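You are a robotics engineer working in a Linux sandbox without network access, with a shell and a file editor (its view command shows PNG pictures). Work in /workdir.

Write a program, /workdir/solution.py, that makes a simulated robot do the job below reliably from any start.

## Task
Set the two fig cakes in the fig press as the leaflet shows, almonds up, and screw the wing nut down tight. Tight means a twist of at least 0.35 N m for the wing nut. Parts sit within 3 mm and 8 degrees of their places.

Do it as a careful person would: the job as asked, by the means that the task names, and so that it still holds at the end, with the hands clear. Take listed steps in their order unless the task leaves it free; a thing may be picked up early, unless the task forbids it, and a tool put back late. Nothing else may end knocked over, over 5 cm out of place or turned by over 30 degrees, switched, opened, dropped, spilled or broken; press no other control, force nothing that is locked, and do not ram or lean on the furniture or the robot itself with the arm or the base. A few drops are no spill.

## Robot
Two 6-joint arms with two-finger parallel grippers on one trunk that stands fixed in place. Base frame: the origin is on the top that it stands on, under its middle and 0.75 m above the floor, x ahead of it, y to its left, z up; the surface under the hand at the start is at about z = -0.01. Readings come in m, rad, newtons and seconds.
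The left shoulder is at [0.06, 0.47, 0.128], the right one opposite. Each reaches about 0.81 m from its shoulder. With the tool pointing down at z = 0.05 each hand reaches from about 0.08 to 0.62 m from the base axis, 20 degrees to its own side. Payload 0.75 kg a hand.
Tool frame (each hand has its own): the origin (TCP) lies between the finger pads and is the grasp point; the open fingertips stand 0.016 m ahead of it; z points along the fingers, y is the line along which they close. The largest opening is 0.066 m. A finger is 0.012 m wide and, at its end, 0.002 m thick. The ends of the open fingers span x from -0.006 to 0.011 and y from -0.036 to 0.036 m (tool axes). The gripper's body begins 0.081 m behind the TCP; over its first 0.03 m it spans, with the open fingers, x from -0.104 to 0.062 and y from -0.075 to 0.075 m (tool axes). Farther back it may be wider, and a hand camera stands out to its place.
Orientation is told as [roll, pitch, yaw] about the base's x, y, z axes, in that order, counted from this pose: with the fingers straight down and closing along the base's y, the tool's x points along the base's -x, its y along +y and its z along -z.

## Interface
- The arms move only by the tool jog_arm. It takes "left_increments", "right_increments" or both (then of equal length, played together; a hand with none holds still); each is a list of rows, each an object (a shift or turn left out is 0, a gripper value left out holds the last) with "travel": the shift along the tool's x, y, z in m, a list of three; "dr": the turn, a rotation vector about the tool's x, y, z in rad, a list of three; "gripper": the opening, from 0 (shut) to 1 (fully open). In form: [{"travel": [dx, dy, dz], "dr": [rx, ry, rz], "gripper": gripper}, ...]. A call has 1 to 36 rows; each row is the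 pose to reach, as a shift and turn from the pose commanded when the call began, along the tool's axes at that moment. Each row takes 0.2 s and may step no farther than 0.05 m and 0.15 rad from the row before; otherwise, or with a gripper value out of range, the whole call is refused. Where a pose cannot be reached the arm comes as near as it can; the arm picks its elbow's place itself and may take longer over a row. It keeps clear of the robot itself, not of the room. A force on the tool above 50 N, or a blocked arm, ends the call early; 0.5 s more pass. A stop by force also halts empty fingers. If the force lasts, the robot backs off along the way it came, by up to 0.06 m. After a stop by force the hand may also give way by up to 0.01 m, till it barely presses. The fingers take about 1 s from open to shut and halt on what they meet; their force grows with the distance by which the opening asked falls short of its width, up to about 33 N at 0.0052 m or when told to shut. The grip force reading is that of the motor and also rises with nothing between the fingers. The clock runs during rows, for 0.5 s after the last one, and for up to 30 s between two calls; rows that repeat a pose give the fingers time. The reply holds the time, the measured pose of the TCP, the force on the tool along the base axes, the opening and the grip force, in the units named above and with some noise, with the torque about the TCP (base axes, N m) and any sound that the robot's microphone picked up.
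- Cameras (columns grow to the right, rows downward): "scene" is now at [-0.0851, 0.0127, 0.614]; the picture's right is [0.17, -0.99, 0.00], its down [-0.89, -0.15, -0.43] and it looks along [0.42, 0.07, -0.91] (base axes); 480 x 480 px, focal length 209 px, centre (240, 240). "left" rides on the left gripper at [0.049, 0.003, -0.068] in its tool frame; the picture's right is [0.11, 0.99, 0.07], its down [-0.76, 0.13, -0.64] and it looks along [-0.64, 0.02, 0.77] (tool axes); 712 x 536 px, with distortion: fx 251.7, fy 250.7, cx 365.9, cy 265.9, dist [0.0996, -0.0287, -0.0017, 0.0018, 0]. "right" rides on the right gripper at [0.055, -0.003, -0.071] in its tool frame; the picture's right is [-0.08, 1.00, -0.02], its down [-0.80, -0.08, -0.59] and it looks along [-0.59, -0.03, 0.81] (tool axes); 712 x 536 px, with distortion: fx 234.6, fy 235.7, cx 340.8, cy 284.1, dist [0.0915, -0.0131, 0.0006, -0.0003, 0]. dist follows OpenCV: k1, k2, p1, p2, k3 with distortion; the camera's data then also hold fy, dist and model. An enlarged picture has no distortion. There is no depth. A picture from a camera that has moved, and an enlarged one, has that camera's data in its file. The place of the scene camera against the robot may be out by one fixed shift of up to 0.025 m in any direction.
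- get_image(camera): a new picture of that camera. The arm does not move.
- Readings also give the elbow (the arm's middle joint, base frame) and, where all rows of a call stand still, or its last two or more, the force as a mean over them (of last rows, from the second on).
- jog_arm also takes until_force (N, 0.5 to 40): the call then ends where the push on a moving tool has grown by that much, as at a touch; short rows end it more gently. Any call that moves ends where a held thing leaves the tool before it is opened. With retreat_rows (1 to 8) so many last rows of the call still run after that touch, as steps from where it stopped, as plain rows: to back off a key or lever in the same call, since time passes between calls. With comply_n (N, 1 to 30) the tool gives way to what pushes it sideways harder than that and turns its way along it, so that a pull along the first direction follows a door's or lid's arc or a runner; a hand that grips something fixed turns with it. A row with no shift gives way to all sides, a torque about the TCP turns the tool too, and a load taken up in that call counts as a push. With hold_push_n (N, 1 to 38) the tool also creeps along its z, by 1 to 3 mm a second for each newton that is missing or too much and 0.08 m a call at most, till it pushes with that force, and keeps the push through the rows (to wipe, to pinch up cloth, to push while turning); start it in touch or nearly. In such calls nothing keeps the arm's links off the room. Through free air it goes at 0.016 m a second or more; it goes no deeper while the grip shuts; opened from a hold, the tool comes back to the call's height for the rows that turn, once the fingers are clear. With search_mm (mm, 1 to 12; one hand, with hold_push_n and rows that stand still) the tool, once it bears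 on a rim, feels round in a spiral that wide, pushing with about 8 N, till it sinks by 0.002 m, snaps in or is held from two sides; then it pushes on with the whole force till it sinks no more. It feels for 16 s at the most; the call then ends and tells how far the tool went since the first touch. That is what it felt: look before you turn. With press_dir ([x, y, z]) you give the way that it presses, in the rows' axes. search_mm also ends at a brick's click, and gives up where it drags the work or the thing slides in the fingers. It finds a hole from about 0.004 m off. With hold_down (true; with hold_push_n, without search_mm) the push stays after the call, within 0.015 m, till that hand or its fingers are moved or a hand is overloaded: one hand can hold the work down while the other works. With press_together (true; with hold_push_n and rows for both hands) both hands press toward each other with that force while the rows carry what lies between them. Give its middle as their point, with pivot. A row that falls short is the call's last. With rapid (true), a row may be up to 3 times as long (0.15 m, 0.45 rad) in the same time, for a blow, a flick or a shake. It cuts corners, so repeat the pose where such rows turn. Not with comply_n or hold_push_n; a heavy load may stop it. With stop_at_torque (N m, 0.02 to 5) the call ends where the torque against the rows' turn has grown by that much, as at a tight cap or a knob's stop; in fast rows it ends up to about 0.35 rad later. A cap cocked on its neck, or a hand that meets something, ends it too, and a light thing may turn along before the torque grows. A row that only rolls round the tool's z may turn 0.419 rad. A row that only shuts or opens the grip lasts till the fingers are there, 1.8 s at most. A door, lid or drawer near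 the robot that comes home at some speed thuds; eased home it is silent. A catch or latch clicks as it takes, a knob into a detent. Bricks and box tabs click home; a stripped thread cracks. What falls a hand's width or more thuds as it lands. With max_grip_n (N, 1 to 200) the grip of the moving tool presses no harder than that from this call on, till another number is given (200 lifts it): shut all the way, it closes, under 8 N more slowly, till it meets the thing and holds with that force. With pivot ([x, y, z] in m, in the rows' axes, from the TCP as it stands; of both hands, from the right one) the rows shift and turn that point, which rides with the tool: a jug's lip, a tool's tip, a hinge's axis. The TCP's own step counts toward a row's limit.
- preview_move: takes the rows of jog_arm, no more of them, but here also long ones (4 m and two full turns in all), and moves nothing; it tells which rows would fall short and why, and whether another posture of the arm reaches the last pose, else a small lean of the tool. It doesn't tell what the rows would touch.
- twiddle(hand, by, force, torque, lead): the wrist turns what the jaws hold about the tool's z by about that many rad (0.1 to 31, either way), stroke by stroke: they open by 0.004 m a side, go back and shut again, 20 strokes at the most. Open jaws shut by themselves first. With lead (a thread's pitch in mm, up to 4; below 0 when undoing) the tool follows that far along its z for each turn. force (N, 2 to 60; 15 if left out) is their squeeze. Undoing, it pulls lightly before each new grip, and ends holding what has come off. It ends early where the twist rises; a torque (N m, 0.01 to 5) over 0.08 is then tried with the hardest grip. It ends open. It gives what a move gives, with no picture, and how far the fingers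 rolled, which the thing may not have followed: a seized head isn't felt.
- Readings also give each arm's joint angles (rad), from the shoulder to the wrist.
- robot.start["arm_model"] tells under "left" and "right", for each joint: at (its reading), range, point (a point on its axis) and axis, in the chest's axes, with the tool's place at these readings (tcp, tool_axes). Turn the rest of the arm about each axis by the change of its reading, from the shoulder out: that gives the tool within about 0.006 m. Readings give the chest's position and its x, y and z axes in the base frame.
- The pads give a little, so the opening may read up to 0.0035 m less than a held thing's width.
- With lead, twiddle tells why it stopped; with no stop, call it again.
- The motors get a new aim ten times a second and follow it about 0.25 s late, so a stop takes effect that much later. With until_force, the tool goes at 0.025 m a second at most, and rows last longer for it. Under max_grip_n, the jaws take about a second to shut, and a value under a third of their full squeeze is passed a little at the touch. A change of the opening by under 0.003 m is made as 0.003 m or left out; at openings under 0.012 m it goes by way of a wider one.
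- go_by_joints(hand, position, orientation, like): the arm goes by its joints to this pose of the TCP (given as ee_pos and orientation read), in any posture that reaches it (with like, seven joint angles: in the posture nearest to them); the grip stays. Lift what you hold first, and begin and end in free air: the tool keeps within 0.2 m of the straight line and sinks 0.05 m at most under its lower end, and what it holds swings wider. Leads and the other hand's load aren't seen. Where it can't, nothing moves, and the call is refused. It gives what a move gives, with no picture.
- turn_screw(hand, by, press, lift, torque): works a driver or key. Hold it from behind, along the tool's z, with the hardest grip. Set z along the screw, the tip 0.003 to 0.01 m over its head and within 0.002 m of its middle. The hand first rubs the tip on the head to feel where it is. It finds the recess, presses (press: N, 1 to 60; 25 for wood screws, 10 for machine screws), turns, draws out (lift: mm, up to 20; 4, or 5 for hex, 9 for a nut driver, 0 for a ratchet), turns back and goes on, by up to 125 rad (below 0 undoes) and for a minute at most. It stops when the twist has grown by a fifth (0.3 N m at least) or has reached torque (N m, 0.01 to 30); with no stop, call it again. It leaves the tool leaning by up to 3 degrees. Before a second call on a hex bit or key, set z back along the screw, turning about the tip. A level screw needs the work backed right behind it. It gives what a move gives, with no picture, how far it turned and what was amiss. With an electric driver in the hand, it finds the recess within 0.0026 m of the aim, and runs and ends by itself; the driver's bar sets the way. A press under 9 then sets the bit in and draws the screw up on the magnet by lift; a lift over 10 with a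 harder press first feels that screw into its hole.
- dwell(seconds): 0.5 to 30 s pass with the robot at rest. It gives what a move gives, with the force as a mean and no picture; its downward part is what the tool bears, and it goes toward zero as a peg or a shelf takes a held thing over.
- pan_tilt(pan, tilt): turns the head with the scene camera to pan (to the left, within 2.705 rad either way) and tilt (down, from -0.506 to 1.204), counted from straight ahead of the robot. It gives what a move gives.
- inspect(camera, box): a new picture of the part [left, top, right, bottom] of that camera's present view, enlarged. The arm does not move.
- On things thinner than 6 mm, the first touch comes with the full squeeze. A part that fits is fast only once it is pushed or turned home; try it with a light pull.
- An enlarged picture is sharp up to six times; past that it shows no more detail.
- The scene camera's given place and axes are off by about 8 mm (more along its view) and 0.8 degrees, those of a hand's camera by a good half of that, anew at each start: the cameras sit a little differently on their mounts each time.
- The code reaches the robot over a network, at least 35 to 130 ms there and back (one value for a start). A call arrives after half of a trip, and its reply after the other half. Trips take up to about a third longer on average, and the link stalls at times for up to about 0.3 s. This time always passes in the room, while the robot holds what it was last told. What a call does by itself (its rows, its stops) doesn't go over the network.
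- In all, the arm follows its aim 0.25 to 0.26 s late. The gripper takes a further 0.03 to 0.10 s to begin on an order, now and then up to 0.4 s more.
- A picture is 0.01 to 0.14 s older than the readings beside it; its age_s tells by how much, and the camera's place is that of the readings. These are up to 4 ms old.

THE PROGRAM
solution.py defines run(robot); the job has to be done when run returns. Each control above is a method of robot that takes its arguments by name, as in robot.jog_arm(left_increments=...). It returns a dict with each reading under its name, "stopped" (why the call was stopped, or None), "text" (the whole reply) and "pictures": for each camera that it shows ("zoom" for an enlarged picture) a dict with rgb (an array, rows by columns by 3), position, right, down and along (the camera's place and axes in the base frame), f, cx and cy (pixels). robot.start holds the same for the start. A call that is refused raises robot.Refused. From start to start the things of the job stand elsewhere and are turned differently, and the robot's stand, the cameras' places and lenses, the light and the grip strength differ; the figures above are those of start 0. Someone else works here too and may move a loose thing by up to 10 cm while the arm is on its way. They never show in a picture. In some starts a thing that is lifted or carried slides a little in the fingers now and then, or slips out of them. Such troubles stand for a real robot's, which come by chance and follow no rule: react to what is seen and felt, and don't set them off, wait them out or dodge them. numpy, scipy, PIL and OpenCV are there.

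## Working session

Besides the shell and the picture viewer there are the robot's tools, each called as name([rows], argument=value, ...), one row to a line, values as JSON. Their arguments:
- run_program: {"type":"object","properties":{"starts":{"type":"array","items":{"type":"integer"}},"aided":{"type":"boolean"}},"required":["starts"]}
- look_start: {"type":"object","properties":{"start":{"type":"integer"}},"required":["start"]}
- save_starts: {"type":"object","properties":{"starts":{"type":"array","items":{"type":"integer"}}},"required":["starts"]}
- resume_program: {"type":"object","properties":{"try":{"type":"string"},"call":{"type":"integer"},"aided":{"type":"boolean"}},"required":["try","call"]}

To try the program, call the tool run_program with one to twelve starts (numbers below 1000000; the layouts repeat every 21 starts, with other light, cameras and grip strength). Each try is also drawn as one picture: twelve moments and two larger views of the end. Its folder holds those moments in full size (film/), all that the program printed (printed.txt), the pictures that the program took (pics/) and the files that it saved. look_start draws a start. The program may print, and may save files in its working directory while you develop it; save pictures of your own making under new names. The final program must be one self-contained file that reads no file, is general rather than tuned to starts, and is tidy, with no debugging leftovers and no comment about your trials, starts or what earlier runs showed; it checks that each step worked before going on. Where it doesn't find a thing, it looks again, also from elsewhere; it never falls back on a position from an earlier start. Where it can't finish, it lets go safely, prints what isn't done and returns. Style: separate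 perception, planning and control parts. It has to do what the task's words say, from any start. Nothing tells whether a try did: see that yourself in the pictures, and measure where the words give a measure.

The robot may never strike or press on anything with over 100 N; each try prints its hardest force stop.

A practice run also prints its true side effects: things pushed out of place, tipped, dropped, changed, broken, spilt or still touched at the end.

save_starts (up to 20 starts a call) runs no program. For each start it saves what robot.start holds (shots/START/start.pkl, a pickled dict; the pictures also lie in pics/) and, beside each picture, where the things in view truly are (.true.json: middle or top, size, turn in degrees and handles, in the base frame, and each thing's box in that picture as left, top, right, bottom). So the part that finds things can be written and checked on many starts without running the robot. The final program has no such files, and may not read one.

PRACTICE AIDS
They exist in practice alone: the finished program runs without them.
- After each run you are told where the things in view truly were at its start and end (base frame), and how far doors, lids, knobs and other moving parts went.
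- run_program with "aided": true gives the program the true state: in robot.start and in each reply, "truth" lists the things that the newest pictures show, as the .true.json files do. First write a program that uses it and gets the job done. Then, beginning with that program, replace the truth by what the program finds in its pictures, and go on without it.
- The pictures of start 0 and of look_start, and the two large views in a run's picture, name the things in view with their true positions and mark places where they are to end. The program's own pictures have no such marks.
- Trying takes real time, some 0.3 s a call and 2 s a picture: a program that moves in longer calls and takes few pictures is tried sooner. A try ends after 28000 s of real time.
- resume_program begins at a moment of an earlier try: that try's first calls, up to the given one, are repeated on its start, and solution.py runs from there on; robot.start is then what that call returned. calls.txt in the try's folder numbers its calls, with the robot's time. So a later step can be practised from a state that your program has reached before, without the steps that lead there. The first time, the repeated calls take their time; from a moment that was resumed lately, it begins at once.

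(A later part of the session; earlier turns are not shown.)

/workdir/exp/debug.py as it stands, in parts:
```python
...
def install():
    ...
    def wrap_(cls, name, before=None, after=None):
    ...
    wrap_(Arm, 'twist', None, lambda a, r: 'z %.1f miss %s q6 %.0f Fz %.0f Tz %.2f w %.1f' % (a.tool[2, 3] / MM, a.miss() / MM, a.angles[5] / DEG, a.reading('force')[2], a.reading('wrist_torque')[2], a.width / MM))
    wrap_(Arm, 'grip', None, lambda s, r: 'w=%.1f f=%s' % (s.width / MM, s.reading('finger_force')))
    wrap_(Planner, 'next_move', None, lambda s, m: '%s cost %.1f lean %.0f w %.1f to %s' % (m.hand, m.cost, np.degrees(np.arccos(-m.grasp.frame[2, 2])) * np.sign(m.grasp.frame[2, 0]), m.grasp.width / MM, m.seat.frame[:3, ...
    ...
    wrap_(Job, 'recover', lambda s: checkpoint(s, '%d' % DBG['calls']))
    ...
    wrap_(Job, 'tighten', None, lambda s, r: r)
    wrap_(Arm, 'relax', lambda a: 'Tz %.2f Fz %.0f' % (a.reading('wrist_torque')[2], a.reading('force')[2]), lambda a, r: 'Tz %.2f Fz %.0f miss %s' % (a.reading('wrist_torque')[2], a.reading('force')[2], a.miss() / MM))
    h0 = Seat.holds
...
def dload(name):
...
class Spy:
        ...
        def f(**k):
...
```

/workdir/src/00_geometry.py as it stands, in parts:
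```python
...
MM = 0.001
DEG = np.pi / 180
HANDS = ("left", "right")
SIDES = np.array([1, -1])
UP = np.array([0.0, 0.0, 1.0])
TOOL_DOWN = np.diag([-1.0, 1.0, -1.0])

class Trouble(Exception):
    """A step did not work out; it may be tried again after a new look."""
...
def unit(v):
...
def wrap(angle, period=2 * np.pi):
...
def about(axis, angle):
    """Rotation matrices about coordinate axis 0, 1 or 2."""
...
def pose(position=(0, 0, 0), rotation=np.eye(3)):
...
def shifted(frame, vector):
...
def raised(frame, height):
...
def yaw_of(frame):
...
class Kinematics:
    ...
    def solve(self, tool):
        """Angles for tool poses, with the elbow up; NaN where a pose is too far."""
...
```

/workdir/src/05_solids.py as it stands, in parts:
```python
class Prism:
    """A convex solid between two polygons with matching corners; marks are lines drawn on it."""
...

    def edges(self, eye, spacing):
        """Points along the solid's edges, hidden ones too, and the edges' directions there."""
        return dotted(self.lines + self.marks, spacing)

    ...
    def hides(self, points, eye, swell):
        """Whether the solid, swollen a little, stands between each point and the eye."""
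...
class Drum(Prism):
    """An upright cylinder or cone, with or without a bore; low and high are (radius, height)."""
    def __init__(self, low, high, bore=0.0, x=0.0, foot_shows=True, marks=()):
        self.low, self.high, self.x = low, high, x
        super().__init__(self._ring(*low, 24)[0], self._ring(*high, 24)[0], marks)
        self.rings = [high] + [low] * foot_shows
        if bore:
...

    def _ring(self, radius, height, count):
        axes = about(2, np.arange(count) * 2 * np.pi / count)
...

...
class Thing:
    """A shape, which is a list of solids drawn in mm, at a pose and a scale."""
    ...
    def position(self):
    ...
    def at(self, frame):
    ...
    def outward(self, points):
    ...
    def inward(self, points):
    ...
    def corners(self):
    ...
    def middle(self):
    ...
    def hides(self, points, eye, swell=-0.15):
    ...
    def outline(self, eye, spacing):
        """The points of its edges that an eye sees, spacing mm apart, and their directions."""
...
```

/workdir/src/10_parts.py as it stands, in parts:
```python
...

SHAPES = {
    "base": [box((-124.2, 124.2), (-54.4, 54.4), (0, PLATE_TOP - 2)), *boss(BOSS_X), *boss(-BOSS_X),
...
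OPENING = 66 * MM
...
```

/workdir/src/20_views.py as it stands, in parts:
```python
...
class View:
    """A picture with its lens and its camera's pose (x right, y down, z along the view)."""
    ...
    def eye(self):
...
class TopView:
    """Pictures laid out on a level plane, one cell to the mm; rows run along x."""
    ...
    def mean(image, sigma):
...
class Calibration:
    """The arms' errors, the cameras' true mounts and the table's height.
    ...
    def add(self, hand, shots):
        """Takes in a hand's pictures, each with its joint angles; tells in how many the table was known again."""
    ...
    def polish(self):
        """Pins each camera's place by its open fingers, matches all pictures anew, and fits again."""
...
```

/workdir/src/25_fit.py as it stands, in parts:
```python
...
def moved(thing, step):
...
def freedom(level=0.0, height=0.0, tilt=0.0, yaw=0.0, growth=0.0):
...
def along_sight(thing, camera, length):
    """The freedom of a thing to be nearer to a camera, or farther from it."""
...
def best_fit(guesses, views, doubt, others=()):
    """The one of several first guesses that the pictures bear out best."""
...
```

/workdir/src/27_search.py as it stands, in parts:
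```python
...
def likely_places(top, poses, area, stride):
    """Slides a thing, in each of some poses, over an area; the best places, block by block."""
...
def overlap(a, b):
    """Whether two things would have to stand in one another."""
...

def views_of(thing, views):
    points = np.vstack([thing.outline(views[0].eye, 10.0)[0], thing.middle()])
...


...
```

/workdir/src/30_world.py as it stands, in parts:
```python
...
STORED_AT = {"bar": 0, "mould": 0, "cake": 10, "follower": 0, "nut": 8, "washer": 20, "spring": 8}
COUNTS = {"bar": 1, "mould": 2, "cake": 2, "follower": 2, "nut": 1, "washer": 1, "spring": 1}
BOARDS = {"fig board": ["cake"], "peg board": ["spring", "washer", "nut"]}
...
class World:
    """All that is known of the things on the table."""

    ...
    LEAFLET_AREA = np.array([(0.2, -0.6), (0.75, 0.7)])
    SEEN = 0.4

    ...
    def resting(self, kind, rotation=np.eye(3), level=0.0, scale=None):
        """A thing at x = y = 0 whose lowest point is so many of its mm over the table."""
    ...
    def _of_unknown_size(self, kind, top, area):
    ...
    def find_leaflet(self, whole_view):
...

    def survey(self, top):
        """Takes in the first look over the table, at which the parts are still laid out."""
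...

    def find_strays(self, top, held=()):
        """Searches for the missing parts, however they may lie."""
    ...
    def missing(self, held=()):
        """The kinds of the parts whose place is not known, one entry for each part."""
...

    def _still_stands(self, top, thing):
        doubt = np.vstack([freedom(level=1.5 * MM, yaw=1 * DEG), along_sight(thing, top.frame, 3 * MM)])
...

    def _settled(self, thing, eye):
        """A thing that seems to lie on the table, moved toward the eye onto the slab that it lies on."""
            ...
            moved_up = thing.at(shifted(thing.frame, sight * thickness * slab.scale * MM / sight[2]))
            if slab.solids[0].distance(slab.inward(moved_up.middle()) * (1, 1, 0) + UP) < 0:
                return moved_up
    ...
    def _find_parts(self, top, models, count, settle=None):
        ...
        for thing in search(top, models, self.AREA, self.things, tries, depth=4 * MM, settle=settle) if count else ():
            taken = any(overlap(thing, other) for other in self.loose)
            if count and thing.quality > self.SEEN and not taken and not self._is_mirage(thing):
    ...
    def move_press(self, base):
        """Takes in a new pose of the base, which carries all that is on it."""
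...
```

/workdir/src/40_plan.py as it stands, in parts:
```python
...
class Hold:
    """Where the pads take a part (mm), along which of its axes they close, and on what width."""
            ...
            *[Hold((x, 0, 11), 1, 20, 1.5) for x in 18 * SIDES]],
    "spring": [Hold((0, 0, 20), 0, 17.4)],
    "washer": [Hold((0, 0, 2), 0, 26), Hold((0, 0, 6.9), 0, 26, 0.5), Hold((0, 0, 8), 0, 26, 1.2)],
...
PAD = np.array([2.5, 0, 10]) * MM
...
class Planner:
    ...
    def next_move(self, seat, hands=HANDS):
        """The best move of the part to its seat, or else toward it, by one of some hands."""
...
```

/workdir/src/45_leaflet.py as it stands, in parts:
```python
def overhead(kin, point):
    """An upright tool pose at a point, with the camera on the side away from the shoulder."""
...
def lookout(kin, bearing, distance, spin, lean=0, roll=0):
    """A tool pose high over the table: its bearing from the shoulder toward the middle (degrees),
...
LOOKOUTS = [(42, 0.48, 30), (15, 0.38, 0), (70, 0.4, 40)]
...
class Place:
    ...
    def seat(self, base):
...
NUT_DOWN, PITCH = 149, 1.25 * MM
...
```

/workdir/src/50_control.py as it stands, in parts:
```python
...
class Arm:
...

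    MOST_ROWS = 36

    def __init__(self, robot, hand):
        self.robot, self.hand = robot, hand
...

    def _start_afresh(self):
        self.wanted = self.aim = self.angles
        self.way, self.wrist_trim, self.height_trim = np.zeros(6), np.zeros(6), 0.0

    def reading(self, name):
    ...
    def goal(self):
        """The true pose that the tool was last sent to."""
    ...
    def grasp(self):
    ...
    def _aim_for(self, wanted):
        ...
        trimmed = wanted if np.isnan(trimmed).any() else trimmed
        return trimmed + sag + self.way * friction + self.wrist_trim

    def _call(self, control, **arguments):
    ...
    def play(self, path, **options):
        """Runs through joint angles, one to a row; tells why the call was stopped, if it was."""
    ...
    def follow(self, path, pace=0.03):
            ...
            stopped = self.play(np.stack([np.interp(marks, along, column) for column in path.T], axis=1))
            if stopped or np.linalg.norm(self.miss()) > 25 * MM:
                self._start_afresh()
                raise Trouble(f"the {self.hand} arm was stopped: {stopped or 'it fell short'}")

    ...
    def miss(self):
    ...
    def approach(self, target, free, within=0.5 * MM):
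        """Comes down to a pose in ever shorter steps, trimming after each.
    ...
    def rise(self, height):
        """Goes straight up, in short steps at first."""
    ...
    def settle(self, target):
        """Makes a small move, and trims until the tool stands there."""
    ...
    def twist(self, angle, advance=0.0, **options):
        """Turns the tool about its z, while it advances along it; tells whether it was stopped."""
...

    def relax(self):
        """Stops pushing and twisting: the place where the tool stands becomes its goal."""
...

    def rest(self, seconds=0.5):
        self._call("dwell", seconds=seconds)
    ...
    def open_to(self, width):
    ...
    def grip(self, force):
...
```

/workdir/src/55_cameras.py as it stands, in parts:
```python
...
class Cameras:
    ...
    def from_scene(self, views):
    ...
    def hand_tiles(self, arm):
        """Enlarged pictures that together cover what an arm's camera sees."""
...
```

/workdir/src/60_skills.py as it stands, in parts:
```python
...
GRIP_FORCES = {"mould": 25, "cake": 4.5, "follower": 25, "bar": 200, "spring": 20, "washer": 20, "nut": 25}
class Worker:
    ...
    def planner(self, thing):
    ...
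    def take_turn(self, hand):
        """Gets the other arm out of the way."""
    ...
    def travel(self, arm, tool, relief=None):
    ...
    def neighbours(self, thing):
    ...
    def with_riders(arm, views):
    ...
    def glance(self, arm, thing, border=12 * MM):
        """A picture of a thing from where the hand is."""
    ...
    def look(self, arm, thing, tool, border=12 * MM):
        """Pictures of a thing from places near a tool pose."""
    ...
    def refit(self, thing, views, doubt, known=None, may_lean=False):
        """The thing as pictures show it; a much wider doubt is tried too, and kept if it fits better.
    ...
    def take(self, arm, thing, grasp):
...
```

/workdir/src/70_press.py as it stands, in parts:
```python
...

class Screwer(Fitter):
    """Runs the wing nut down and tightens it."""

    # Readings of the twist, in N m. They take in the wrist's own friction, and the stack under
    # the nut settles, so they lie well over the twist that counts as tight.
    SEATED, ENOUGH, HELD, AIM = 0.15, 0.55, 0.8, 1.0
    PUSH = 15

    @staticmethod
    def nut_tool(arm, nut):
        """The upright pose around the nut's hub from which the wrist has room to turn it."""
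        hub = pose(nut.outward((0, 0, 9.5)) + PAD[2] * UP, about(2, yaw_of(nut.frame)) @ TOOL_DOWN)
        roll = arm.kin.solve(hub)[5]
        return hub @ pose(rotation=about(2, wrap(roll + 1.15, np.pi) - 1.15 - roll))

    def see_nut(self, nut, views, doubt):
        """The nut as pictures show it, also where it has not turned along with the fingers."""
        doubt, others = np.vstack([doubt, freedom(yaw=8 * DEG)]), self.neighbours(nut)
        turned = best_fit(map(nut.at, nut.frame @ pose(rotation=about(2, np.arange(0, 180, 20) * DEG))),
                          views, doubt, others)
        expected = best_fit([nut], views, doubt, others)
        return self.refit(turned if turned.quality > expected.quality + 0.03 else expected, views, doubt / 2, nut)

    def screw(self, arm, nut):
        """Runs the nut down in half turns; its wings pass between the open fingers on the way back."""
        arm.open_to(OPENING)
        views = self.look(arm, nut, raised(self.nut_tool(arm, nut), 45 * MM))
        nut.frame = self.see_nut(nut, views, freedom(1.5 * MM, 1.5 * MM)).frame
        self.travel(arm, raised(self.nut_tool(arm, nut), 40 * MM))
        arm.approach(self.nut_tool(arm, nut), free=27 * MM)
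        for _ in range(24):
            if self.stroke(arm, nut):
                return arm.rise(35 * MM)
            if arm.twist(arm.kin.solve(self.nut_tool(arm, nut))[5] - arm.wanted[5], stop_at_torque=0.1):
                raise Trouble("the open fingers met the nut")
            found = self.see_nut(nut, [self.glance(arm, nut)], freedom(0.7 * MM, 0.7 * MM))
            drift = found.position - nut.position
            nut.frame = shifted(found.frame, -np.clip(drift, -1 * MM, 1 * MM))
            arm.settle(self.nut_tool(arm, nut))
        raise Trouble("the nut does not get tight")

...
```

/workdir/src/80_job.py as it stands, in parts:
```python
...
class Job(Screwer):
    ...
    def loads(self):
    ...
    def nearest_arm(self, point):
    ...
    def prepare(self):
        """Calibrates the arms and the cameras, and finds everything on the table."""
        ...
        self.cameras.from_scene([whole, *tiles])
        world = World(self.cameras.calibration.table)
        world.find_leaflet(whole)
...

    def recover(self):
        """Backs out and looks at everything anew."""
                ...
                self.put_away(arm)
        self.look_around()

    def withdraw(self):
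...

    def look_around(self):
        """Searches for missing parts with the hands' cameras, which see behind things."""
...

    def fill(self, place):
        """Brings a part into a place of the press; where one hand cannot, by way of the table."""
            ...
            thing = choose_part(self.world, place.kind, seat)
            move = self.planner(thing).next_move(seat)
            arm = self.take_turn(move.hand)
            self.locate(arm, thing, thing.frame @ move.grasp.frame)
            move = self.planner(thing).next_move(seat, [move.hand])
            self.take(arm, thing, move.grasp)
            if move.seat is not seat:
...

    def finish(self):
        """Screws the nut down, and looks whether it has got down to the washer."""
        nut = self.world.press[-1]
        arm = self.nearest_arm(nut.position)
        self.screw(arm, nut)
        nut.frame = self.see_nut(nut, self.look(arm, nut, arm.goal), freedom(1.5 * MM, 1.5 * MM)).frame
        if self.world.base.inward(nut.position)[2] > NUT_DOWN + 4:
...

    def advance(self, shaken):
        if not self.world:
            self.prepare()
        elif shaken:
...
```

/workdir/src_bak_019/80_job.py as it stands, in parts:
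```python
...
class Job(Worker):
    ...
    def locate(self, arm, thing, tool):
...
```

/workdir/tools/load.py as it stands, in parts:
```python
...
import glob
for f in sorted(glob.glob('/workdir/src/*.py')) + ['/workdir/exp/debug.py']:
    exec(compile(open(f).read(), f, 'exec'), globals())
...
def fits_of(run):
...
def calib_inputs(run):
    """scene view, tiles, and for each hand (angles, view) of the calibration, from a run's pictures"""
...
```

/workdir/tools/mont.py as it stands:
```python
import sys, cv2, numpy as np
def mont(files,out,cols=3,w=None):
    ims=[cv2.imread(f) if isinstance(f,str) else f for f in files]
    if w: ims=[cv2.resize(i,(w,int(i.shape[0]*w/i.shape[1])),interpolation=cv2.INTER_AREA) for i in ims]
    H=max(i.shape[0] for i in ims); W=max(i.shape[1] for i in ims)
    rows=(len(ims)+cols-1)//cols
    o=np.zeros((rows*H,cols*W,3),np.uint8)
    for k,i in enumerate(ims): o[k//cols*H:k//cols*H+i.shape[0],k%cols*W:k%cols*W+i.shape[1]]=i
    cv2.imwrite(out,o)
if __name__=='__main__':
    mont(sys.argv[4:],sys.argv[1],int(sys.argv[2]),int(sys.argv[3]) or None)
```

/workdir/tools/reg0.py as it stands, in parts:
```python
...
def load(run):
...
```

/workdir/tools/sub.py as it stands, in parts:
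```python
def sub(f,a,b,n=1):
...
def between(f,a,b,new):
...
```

View /workdir/pics/m1.jpg

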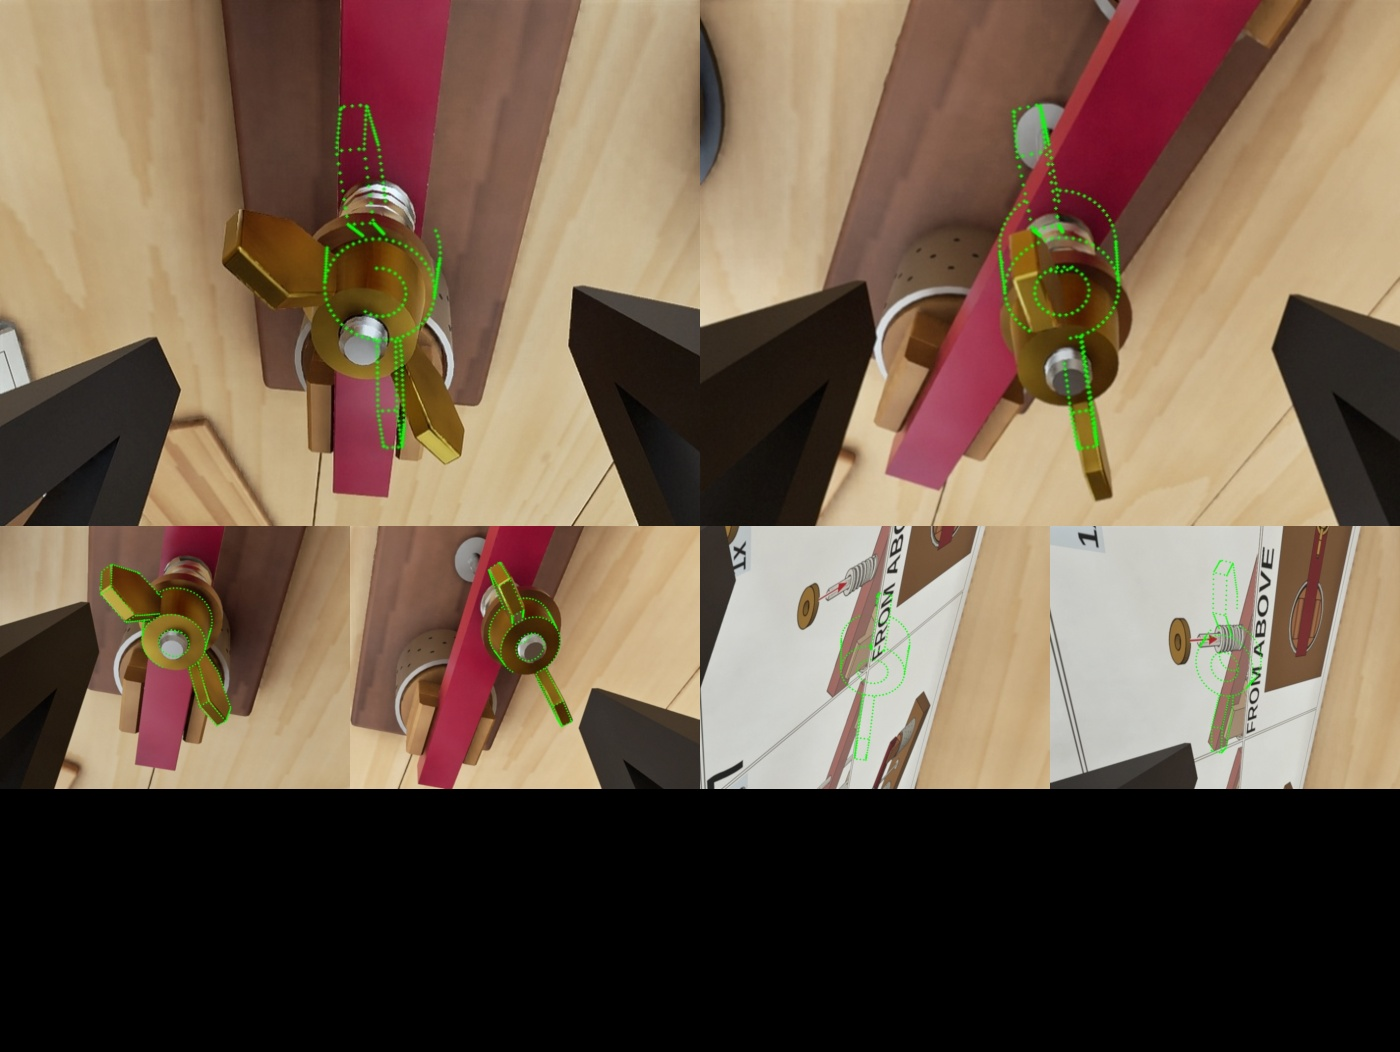

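```bash
cd /workdir && cat >> tools/load.py <<'EOF'
def calibrated(run):
    """calibration, whole view and tiles of a run (cached)"""
    kin, whole, tiles, shots = calib_inputs(run); f = '/workdir/runs/%s/cal.pkl' % run
    if not os.path.exists(f):
        c = Calibration(kin, tiles)
        for h in HANDS: c.add(h, [s[1:] for s in shots if s[0] == h][:9])
        c.polish(); pickle.dump((c.scene_camera, c.table), open(f, 'wb'))
    cam, table = pickle.load(open(f, 'rb'))
    for v in [whole] + tiles: v.frame = cam
    return table, whole, tiles
def show_top(top, things, name, lo, hi, zoom=2):
    a, b = [((np.array(p) - top.CORNER) / MM).astype(int) for p in (lo, hi)]
    im = cv2.resize(top.rgb[a[0]:b[0], a[1]:b[1], ::-1], None, fx=zoom, fy=zoom, interpolation=cv2.INTER_CUBIC); eye = top.frame[:3, 3]
    for t in things:
        p = t.outline(eye, 3.0)[0]; p = eye + (p - eye) * (eye[2] - top.height) / (eye[2] - p[:, 2:])
        for u in ((p[:, :2] - top.CORNER) / MM - a + .5) * zoom - .5: cv2.circle(im, (int(u[1]), int(u[0])), 1, (0, 255, 0), -1)
    cv2.imwrite(name, im[::-1, ::-1])
EOF
cat > /tmp/t.py <<'EOF'
exec(open('/workdir/tools/load.py').read())
table, whole, tiles = calibrated('026_start3')
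s0=search
def search(top,models,*a,**k):
    r=s0(top,models,*a,**k); print(models[0].kind,[(t.middle()/MM,round(float(t.quality),2)) for t in r] if models[0].kind in('spring','washer','nut','peg board') else ''); return r
w=World(table); w.find_leaflet(whole); top=TopView(tiles,table); w.survey(top)
show_top(top,w.things,'/workdir/pics/m1.jpg',(0.2,0.05),(0.55,0.5),2.5)
g=list(likely_places(top,[w.resting('spring',level=8)],w.AREA,1.5*MM)); print([(t.middle()/MM,round(float(t.quality),2)) for t in g[:14]])
EOF
OMP_NUM_THREADS=1 python3 /tmp/t.py | sed 's/array//g'
```

```text
leaflet 
base 
bar 
mould 
cake 
follower 
nut [(([342.5, 155.5,  15.2]), 0.6), (([ 567.4, -493.9,   18.4]), 0.21), (([ 549.2, -480.4,   18.3]), 0.2), (([-78.2,  29. ,  18.4]), 0.0)]
washer [(([331.3, 247.1,  17.7]), 0.68), (([317.1, 315.2,  18.8]), 0.27), (([ 226.7, -125.1,   19.6]), 0.24), (([516.6, 382.4,  19.7]), 0.23)]
spring [(([328.7, 150.5,  20.1]), 0.47), (([322.2, 325.9,  18.3]), 0.42), (([357.3, 162.1,  20.5]), 0.21), (([-36.5,  42.5,  20.5]), 0.0)]
fig board 
peg board [(([329.8, 204.5,   1.1]), 0.38), (([381.8, 182.1,   0.7]), 0.38), (([312.4, 105.4,   0.7]), 0.18), (([285. , 163. ,   0.7]), 0.18), (([369.3, 102.5,   0.9]), 0.12)]
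[(([328. , 150.5,  20.5]), 0.37), (([320.5, 324.5,  20.5]), 0.3), (([-24.5, -25. ,  20.5]), 0.26), (([-17. , -43. ,  20.5]), 0.26), (([  52. , -250. ,   20.5]), 0.25), (([  70. , -497.5,   20.5]), 0.24), (([  10. , -140.5,   20.5]), 0.23), (([ 22. , -32.5,  20.5]), 0.22), (([ -15.5, -151. ,   20.5]), 0.22), (([ 16. , -14.5,  20.5]), 0.22), (([548.5, 402.5,  20.5]), 0.21), (([550. , 402.5,  20.5]), 0.21), (([553. , 423.5,  20.5]), 0.21), (([  41.5, -236.5,   20.5]), 0.2)]
```

View /workdir/pics/m1.jpg

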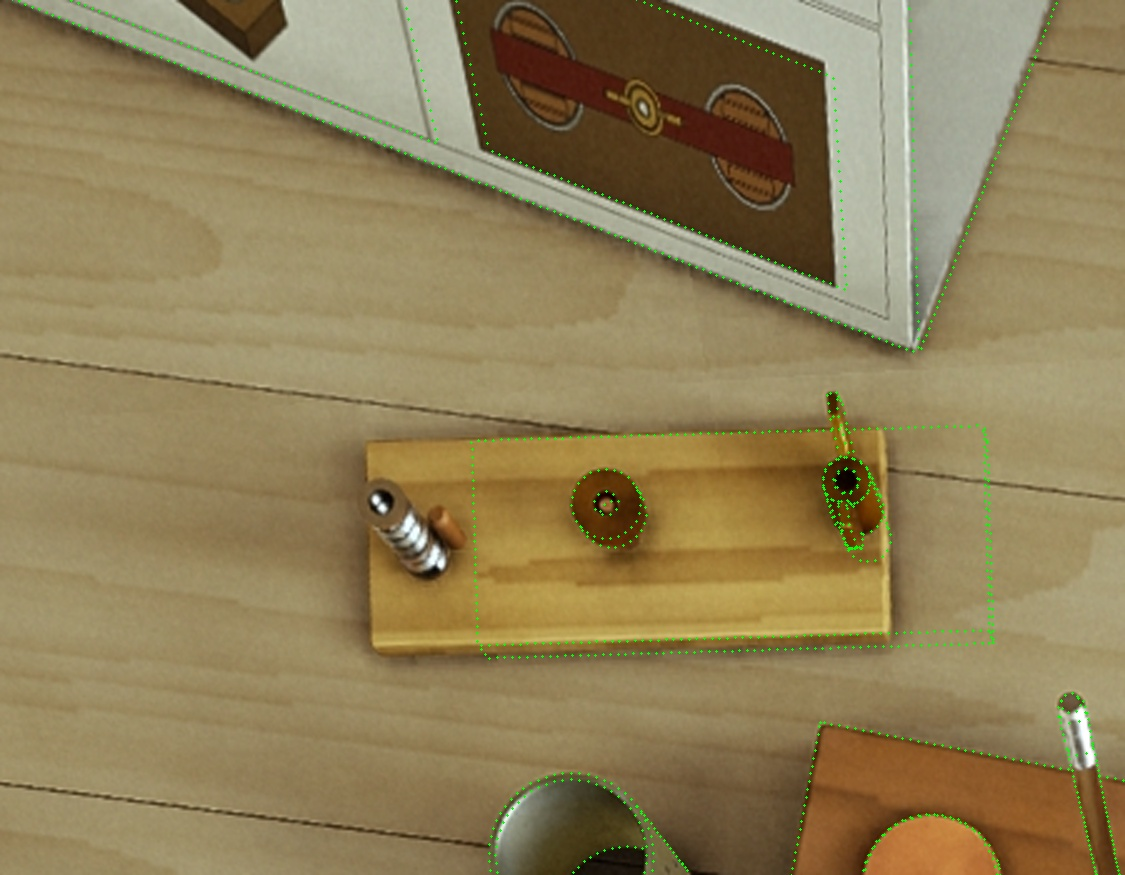

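```bash
cd /workdir && L=""; for r in 026_start6 026_start7 026_start11 015_start2; do for k in spring nut; do n=$(grep -h "fit#.* $k" runs/$r/out.txt | head -1 | sed 's/.*fit#\([0-9]*\).*/\1/'); L="$L runs/$r/f$(printf %03d $n).jpg"; done; done; python3 tools/mont.py pics/m1.jpg 2 760 $L
```

```text
(no output)
```

View /workdir/pics/m1.jpg

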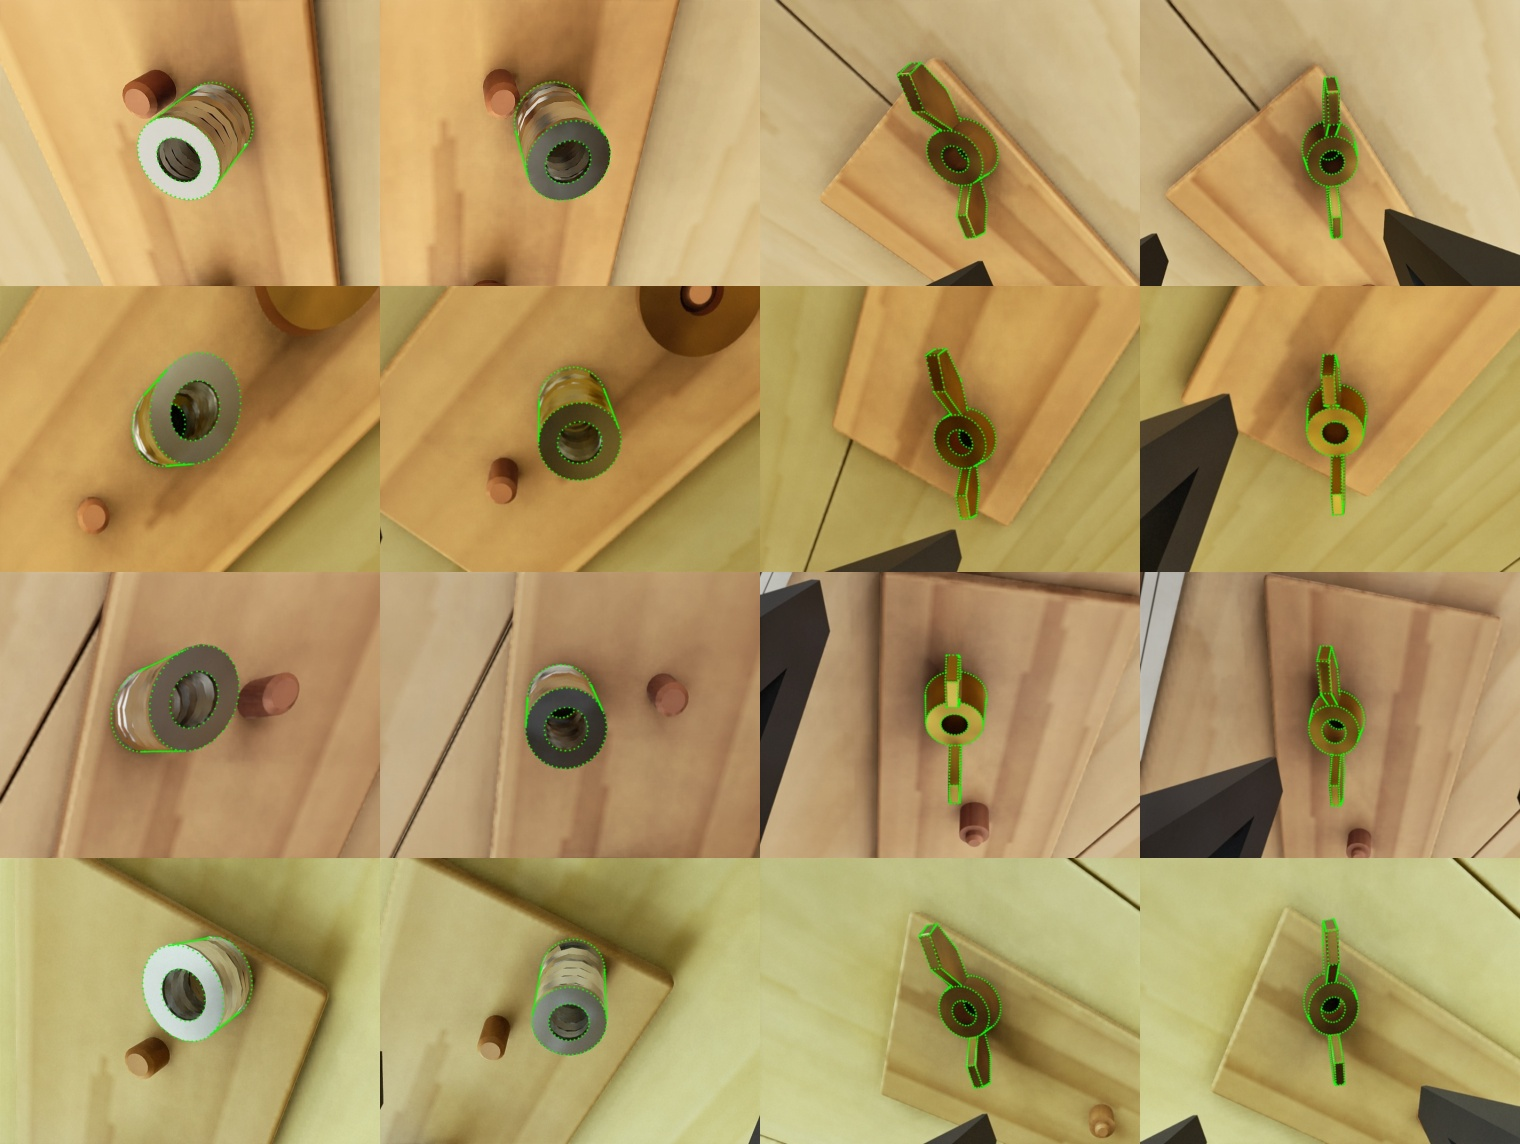

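```bash
cd /workdir && cat > /tmp/t.py <<'EOF'
exec(open('/workdir/tools/load.py').read())
def tri(views,pix):
    A=np.zeros((3,3)); b=np.zeros(3)
    for v,p in zip(views,pix):
        d=unit(v.frame[:3,:3]@np.append((np.array(p)*v.size/(380,286)-v.centre)/v.focal,1)); M=np.eye(3)-np.outer(d,d); A+=M; b+=M@v.eye
    return np.linalg.solve(A,b)
for run,kind,pix in (('026_start6','spring',[(137,101),(122,101)]),('026_start7','spring',[(92,231),(120,205)]),('026_start11','spring',[(284,120),(291,128)]),('026_start11','nut',[(214,266),(217,281)])):
    F,_=fits_of(run); f=[v for v in F.values() if v[0].kind==kind][0]; ck=sorted(glob.glob('/workdir/runs/%s/ck_*.pkl'%run))[0]; w=dload(ck)[0].world; B=[t for t in w.fixed if t.kind=='peg board'][0]
    p=tri(f[1],pix); print(run,'in board',B.inward(p),'scale %.3f %.3f'%(B.scale,w.scale),'over foot',f[-1].inward(p)[2], 'part in board',B.inward(f[-1].position))
EOF
OMP_NUM_THREADS=1 python3 /tmp/t.py
```

```text
026_start6 in board [65.   0.1 22.4] scale 0.986 1.010 over foot 13.693902487203326 part in board [ 56.6 -13.6   8.4]
026_start7 in board [-66.4  -0.7  20.4] scale 1.026 1.040 over foot 12.540368312422489 part in board [-38.5  -1.2   7.7]
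026_start11 in board [64.8 -0.3 22. ] scale 0.935 0.934 over foot 14.210440019884452 part in board [58.4 24.9  7.8]
026_start11 in board [-3.3 -1.5 24.8] scale 0.935 0.934 over foot 15.600581414859805 part in board [-59.1 -15.    9.2]
```

```bash
cd /workdir && cat > /tmp/e.py <<'EOF'
exec(open('/workdir/tools/sub.py').read())
sub('src/05_solids.py','''    def edges(self, eye, spacing):
        """Points along''','''    def moved(self, x, z):
        return Prism(*np.split(self.corners + (x, 0, z), 2), [np.add(mark, (x, 0, z)) for mark in self.marks])

    def edges(self, eye, spacing):
        """Points along''')
sub('src/05_solids.py','''        self.low, self.high, self.x = low, high, x
''','''        self.low, self.high, self.x = low, high, x
        self.bore_radius, self.foot_shows = bore, foot_shows
''')
sub('src/05_solids.py','''    def _ring(''','''    def moved(self, x, z):
        return Drum(np.add(self.low, (0, z)), np.add(self.high, (0, z)), self.bore_radius, self.x + x,
                    self.foot_shows, [np.add(mark, (x, 0, z)) for mark in self.marks])

    def _ring(''')
sub('src/10_parts.py','''SHAPES = {''','''PEGS = [Drum((3, 8), (3, 24)), Drum((4, 8), (4, 22), x=65)]

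SHAPES = {''')
sub('src/40_plan.py','"spring": [Hold((0, 0, 20), 0, 17.4)]','"spring": [Hold((0, 0, 22), 0, 17.4), Hold((0, 0, 15), 0, 17.4, 1.0)]')
sub('src/27_search.py','''def views_of(''','''def in_line(thing, other, eye):
    """Whether an eye sees a thing mostly within the outline of another."""
    beyond = eye + 1.3 * (thing.outline(eye, 4.0)[0] - eye)
    return other.hides(beyond, eye, 2.0).mean() > 0.55


def views_of(''')
sub('src/30_world.py','SEEN = 0.4','SEEN = 0.36')
between('src/30_world.py','    def survey(self, top):','    def find_strays','''    def find_base(self, top):
        base = self._of_unknown_size("base", top, self.AREA)
        if base.quality > self.SEEN:
            self.press, self.scale = [base], base.scale
            self.ground += list(base.corners())

    def survey(self, top):
        """Takes in the first look over the table, at which the parts are still laid out."""
        for kind, level in STORED_AT.items():
            self._find_parts(top, [self.resting(kind, level=level)], COUNTS[kind])
        for kind, carries in BOARDS.items():
            parts = [thing for thing in self.loose if thing.kind in carries]
            middle = np.median([thing.position[:2] for thing in parts], axis=0) if parts else None
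            board = self._of_unknown_size(kind, top, middle - 0.07 * SIDES[:, None] if parts else self.AREA)
            self.fixed.append(board)
            for spring in [thing for thing in parts if thing.kind == "spring"]:
                toward = pose(rotation=about(2, np.pi * (board.inward(spring.position)[0] < 0)))
                self.fixed.append(Thing("pegs", PEGS, board.frame @ toward, self.scale))

    def keep_what_stands(self, top):
        """Follows the press, and forgets the loose parts that are no longer seen where they were."""
        whole = self._assembly()
        model = whole.at(pose(whole.position * UP))
        found = max(self._seen_again(top, whole, ()),
                    *search(top, [model], whole.position[:2] - 0.13 * SIDES[:, None], tries=1),
                    key=lambda thing: thing.quality)
        if found.quality < 0.3:
            raise Trouble("the press is not seen")
        spin = wrap(yaw_of(found.frame) - yaw_of(whole.frame), np.pi)
        self.move_press(whole.at(pose(found.position, about(2, spin) @ whole.frame[:3, :3])))
        self.ground += list(self.base.corners())
        self.loose = [thing for thing in self.loose if self._seen_again(top, thing, self.things).quality > 0.33]

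''')
between('src/30_world.py','    def _still_stands','    def _settled','''    @staticmethod
    def _seen_again(top, thing, others):
        doubt = np.vstack([freedom(level=1.5 * MM, yaw=1 * DEG), along_sight(thing, top.frame, 2 * MM)])
        return fit(thing, views_of(thing, top.views), doubt, others, points=250)

    def _assembly(self):
        """The base and all that is on it, but for the nut's wings, as one thing."""
        solids = []
        for thing in self.press:
            x, _, z = self.base.inward(thing.middle()) - thing.inward(thing.middle())
            solids += [solid.moved(x, z) for solid in thing.solids[:1 if thing.kind == "nut" else None]]
        return replace(self.base, solids=solids)

''')
sub('src/30_world.py','any(overlap(thing, other) for other in self.loose)','any(overlap(thing, other) or in_line(thing, other, top.frame[:3, 3]) for other in self.loose)')

# ---- control: push in joint space, aim after a stop
sub('src/50_control.py','''        self.way, self.wrist_trim, self.height_trim = np.zeros(6), np.zeros(6), 0.0
''','''        self.way, self.wrist_trim, self.height_trim, self.push = np.zeros(6), np.zeros(6), 0.0, 0.0
        self.aim = self._aim_for(self.angles)
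''')
sub('src/50_control.py','''    def _start_afresh(self):
        self.wanted = self.aim = self.angles''','''    def _start_afresh(self):
        """Takes it that the robot holds the arm where it stands, as it does after a stop."""
        self.wanted = self.angles''')
sub('src/50_control.py','''        return trimmed + sag + self.way * friction + self.wrist_trim
''','''        sinks = (tool[2, 3] - self.told.tool(wanted + 1e-4 * np.eye(6))[:, 2, 3]) / 1e-4
        return trimmed + sag + self.way * friction + self.wrist_trim + self.push * sinks / self.STIFFNESS
''')
sub('src/50_control.py','''    MOST_ROWS = 36
''','''    MOST_ROWS = 36
    STIFFNESS = np.array([43, 265, 227, 10, 37, 10])  # N m per rad
''')
sub('src/50_control.py','''            if stopped or np.linalg.norm(self.miss()) > 25 * MM:
                self._start_afresh()
''','''            if stopped or np.linalg.norm(self.miss()) > 25 * MM:
                self.give_way()
''')
between('src/50_control.py','    def relax(','    def rest(','''    def give_way(self):
        """Stops straining: the place where the arm stands becomes its goal."""
        rows = int(np.abs(self.angles - self.wanted).sum() / 0.05) + 1
        self.play(np.linspace(self.wanted, self.angles, rows + 1)[1:self.MOST_ROWS])

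    def push_down(self, force):
        """Bears down with a force from now on, and with none sideways."""
        for self.push in np.linspace(self.push, force, 4)[1:]:
            if self.play([self.wanted]):
                raise Trouble(f"the {self.hand} arm was stopped")

''')

between('src/70_press.py','class Screwer',None,'''class Screwer(Fitter):
    """Runs the wing nut down and tightens it."""

    # Readings of the twist, in N m. They take in the wrist's own friction, and the stack under
    # the nut settles, so they lie well over the twist that counts as tight.
    SEATED, ENOUGH, HELD, AIM = 0.15, 0.55, 0.78, 0.95
    PUSH = 26

    @staticmethod
    def nut_tool(arm, nut):
        """The upright pose around the nut's hub from which the wrist has room to turn it."""
        hub = pose(nut.outward((0, 0, 9.5)) + PAD[2] * UP, about(2, yaw_of(nut.frame)) @ TOOL_DOWN)
        roll = arm.kin.solve(hub)[5]
        return hub @ pose(rotation=about(2, wrap(roll + 1.15, np.pi) - 1.15 - roll))

    def see_nut(self, nut, views, doubt):
        """The nut as pictures show it, also where it has not turned along with the fingers."""
        doubt, others = np.vstack([doubt, freedom(yaw=8 * DEG)]), self.neighbours(nut)
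        turned = best_fit(map(nut.at, nut.frame @ pose(rotation=about(2, np.arange(0, 180, 15) * DEG))),
                          views, doubt, others)
        expected = best_fit([nut], views, doubt, others)
        return self.refit(turned if turned.quality > expected.quality + 0.03 else expected, views, doubt / 2, nut)

    def find_nut(self, arm, nut):
        """Looks at the nut from above; where it has shifted, so has the whole press."""
        views = self.look(arm, nut, raised(self.nut_tool(arm, nut), 45 * MM), 20 * MM)
        found = self.see_nut(nut, views, freedom(3 * MM, 1.5 * MM))
        self.world.move_press(self.world.base.at(shifted(self.world.base.frame, (found.position - nut.position) * LEVEL)))
        nut.frame = found.frame

    def screw(self, arm, nut):
        """Screws the nut down tight, and sees whether it has got down to the washer."""
        arm.open_to(OPENING)
        self.find_nut(arm, nut)
        for _ in range(4):
            self.travel(arm, raised(self.nut_tool(arm, nut), 40 * MM))
            arm.approach(self.nut_tool(arm, nut), free=27 * MM)
            try:
                self.run_down(arm, nut)
                tight = self.tighten(arm)
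            finally:
                arm.give_way()
                arm.push_down(0)
                arm.open_to(OPENING)
            arm.rise(35 * MM)
            self.find_nut(arm, nut)
            if tight and self.world.base.inward(nut.position)[2] < NUT_DOWN + 4:
                return
        raise Trouble("the nut does not get tight")

    def run_down(self, arm, nut):
        """Turns the nut, in half turns, until it bears; its wings pass between the open fingers."""
        for _ in range(20):
            arm.grip(GRIP_FORCES["nut"])
            if not 12 * MM < arm.width < 24 * MM:
                raise Trouble("the fingers did not close on the nut")
            start = arm.angles[5]
            bears = arm.twist(1.4 - start, 2 * MM, stop_at_torque=self.SEATED)
            turned = arm.angles[5] - start
            nut.frame = nut.frame @ pose(-turned / (2 * np.pi) * PITCH * UP, about(2, -turned))
            if bears:
                return
            arm.open_to(OPENING)
            if arm.twist(arm.kin.solve(self.nut_tool(arm, nut))[5] - arm.wanted[5], stop_at_torque=0.1):
                raise Trouble("the open fingers met the nut")
            found = self.see_nut(nut, [self.glance(arm, nut)], freedom(1 * MM, 0.7 * MM))
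            nut.frame = shifted(found.frame, -np.clip(found.position - nut.position, -1 * MM, 1 * MM))
            arm.settle(self.nut_tool(arm, nut))
        raise Trouble("the nut does not come to bear")

    def press_yaw(self, arm):
        """How far the press is seen to be turned from where it is known to stand."""
        bar = next(thing for thing in self.world.press if thing.kind == "bar")
        found = fit(bar, [self.glance(arm, bar)], freedom(level=2 * MM, yaw=4 * DEG), self.neighbours(bar))
        return wrap(yaw_of(found.frame) - yaw_of(bar.frame))

    def tighten(self, arm):
        """Turns on in small steps, pushing down so that the press stays put; tells whether the twist held."""
        arm.grip(200)
        arm.push_down(self.PUSH)
        yaw, strained, twists = self.press_yaw(arm), 0.0, []
        while arm.wanted[5] < 2.9:
            if arm.reading("wrist_torque")[2] > self.AIM:
                arm.rest(1.5)
                if arm.reading("wrist_torque")[2] > self.HELD:
                    return True
            twists.append(arm.reading("wrist_torque")[2])
            if strained > 7 * DEG:
                strained = 0.0
                if abs(self.press_yaw(arm) - yaw) > 4 * DEG:
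                    return np.median(twists[-3:]) > self.ENOUGH
            before = arm.angles[5]
            if arm.twist(np.clip((self.AIM - twists[-1]) * 6, 1, 4) * DEG):
                break
            strained += (arm.angles[5] - before) * (twists[-1] > 0.3)
        return False


''')
sub('src/00_geometry.py','TOOL_DOWN =','LEVEL = np.array([1.0, 1.0, 0.0])\nTOOL_DOWN =')
for f in ('40_plan','45_leaflet','60_skills','30_world'): sub('src/%s.py'%f,'* (1, 1, 0)','* LEVEL',0)
between('src/80_job.py','        world = World(','    def recover','''        self.world, top = World(self.cameras.calibration.table), TopView(tiles, self.cameras.calibration.table)
        self.world.find_leaflet(whole)
        self.world.find_base(top)
        for view in self.other_views(lambda: not self.world.press):
            self.world.find_base(view)
        if not self.world.press:
            raise Trouble("the press was not found")
        self.world.survey(top)
        if self.world.missing():
            raise Trouble(f"the {self.world.missing()[0]} is not among the parts that are laid out")

''')
sub('src/80_job.py','''        self.look_around()
''','''        for view in self.other_views(lambda: self.world.missing(self.loads())):
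            self.world.find_strays(view)
''')
between('src/80_job.py','    def look_around','    def fill','''    def other_views(self, needed):
        """Looks over the table with the hands' cameras, which see behind things, while that is needed."""
        for (hand, arm), posture in itertools.product(self.arms.items(), LOOKOUTS):
            if needed():
                self.travel(self.take_turn(hand), lookout(arm.kin, *posture))
                arm.open_to(OPENING)
                yield TopView(self.with_riders(arm, self.cameras.hand_tiles(arm)), self.world.table)

    def plan_move(self, thing, seat):
        """Chooses a hand, has it look closely at the part, and plans its move toward a seat."""
        try:
            move = self.planner(thing).next_move(seat)
            arm, tool, hands = self.take_turn(move.hand), thing.frame @ move.grasp.frame, [move.hand]
        except Trouble:
            arm = self.nearest_arm(thing.position)
            tool, hands = overhead(arm.kin, thing.middle()), HANDS
        self.locate(arm, thing, tool)
        return self.planner(thing).next_move(seat, hands)

''')
between('src/80_job.py','''            move = self.planner(thing).next_move(seat)
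            arm = self.take_turn''','            self.take(arm','''            move = self.plan_move(thing, seat)
            arm = self.take_turn(move.hand)
''')
between('src/80_job.py','    def finish(','    def advance','''    def finish(self):
        nut = self.world.press[-1]
        self.screw(self.nearest_arm(nut.position), nut)
        self.tight = True

''')
sub('src/80_job.py','        if not self.world:\n            self.prepare()','        if not (self.world and self.world.press):\n            self.prepare()')
sub('exp/debug.py',"wrap_(Arm, 'relax', lambda a:","wrap_(Arm, 'push_down', lambda a, f:")
sub('tools/tight.py','relax|','push_down|')
sub('tools/tight.py',"l[:110]","(l[:12]+l[-75:] if 'rise' in l else l[:90])")
EOF
python3 /tmp/e.py && python3 tools/lint.py && cat > /tmp/t.py <<'EOF'
exec(open('/workdir/tools/load.py').read())
table, whole, tiles = calibrated('026_start3')
w=World(table); w.find_leaflet(whole); top=TopView(tiles,table); w.find_base(top); w.survey(top)
print([(t.kind,t.middle()/MM,round(float(t.quality),2)) for t in w.things if t.kind in('spring','peg board','pegs')])
# the loaded press, seen again after it turned
F,scene=fits_of('026_start11'); job=dload('/workdir/runs/026_start11/ck_1151.pkl')[0]; w=job.world
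for t in w.things: t.solids=SHAPES.get(t.kind,t.solids)
top=TopView(job.cameras.from_scene([View(p) for n,p in scene if 1151<n<1175]),w.table); t0=time.time()
f0=fit
def fit(*a,**k): r=f0(*a,**k); print(r.kind,r.quality); return r
w.keep_what_stands(top); print(w.base.position/MM,yaw_of(w.base.frame)/DEG,time.time()-t0)
show_top(top,[w._assembly()],'/workdir/pics/m1.jpg',(0.05,-0.2),(0.33,0.2),2.5)
EOF
export OMP_NUM_THREADS=1; python3 /tmp/t.py | sed 's/array//g'; python3 tools/mock.py 3
```

```text
unknown attr relax 1930
lines 2254 long [2030]
[('peg board', ([328.6, 245.6,   1.1]), 0.57), ('pegs', ([327.6, 279.3,  13.4]), 0.0), ('spring', ([322.2, 325.9,  18.3]), 0.42)]
base 0.15343913352720745
base 0.4302624408826476
[162.3  -3.8  -3.8] 66.01655242713699 1.323178768157959
3 mou:l10 mou:l10 cak:r10 cak:l20 fol:r10 fol:r0 fol:l10 bar:r20 spr:l0 was:l0 nut:l0 calls 739 pics 114 cpu 16
```

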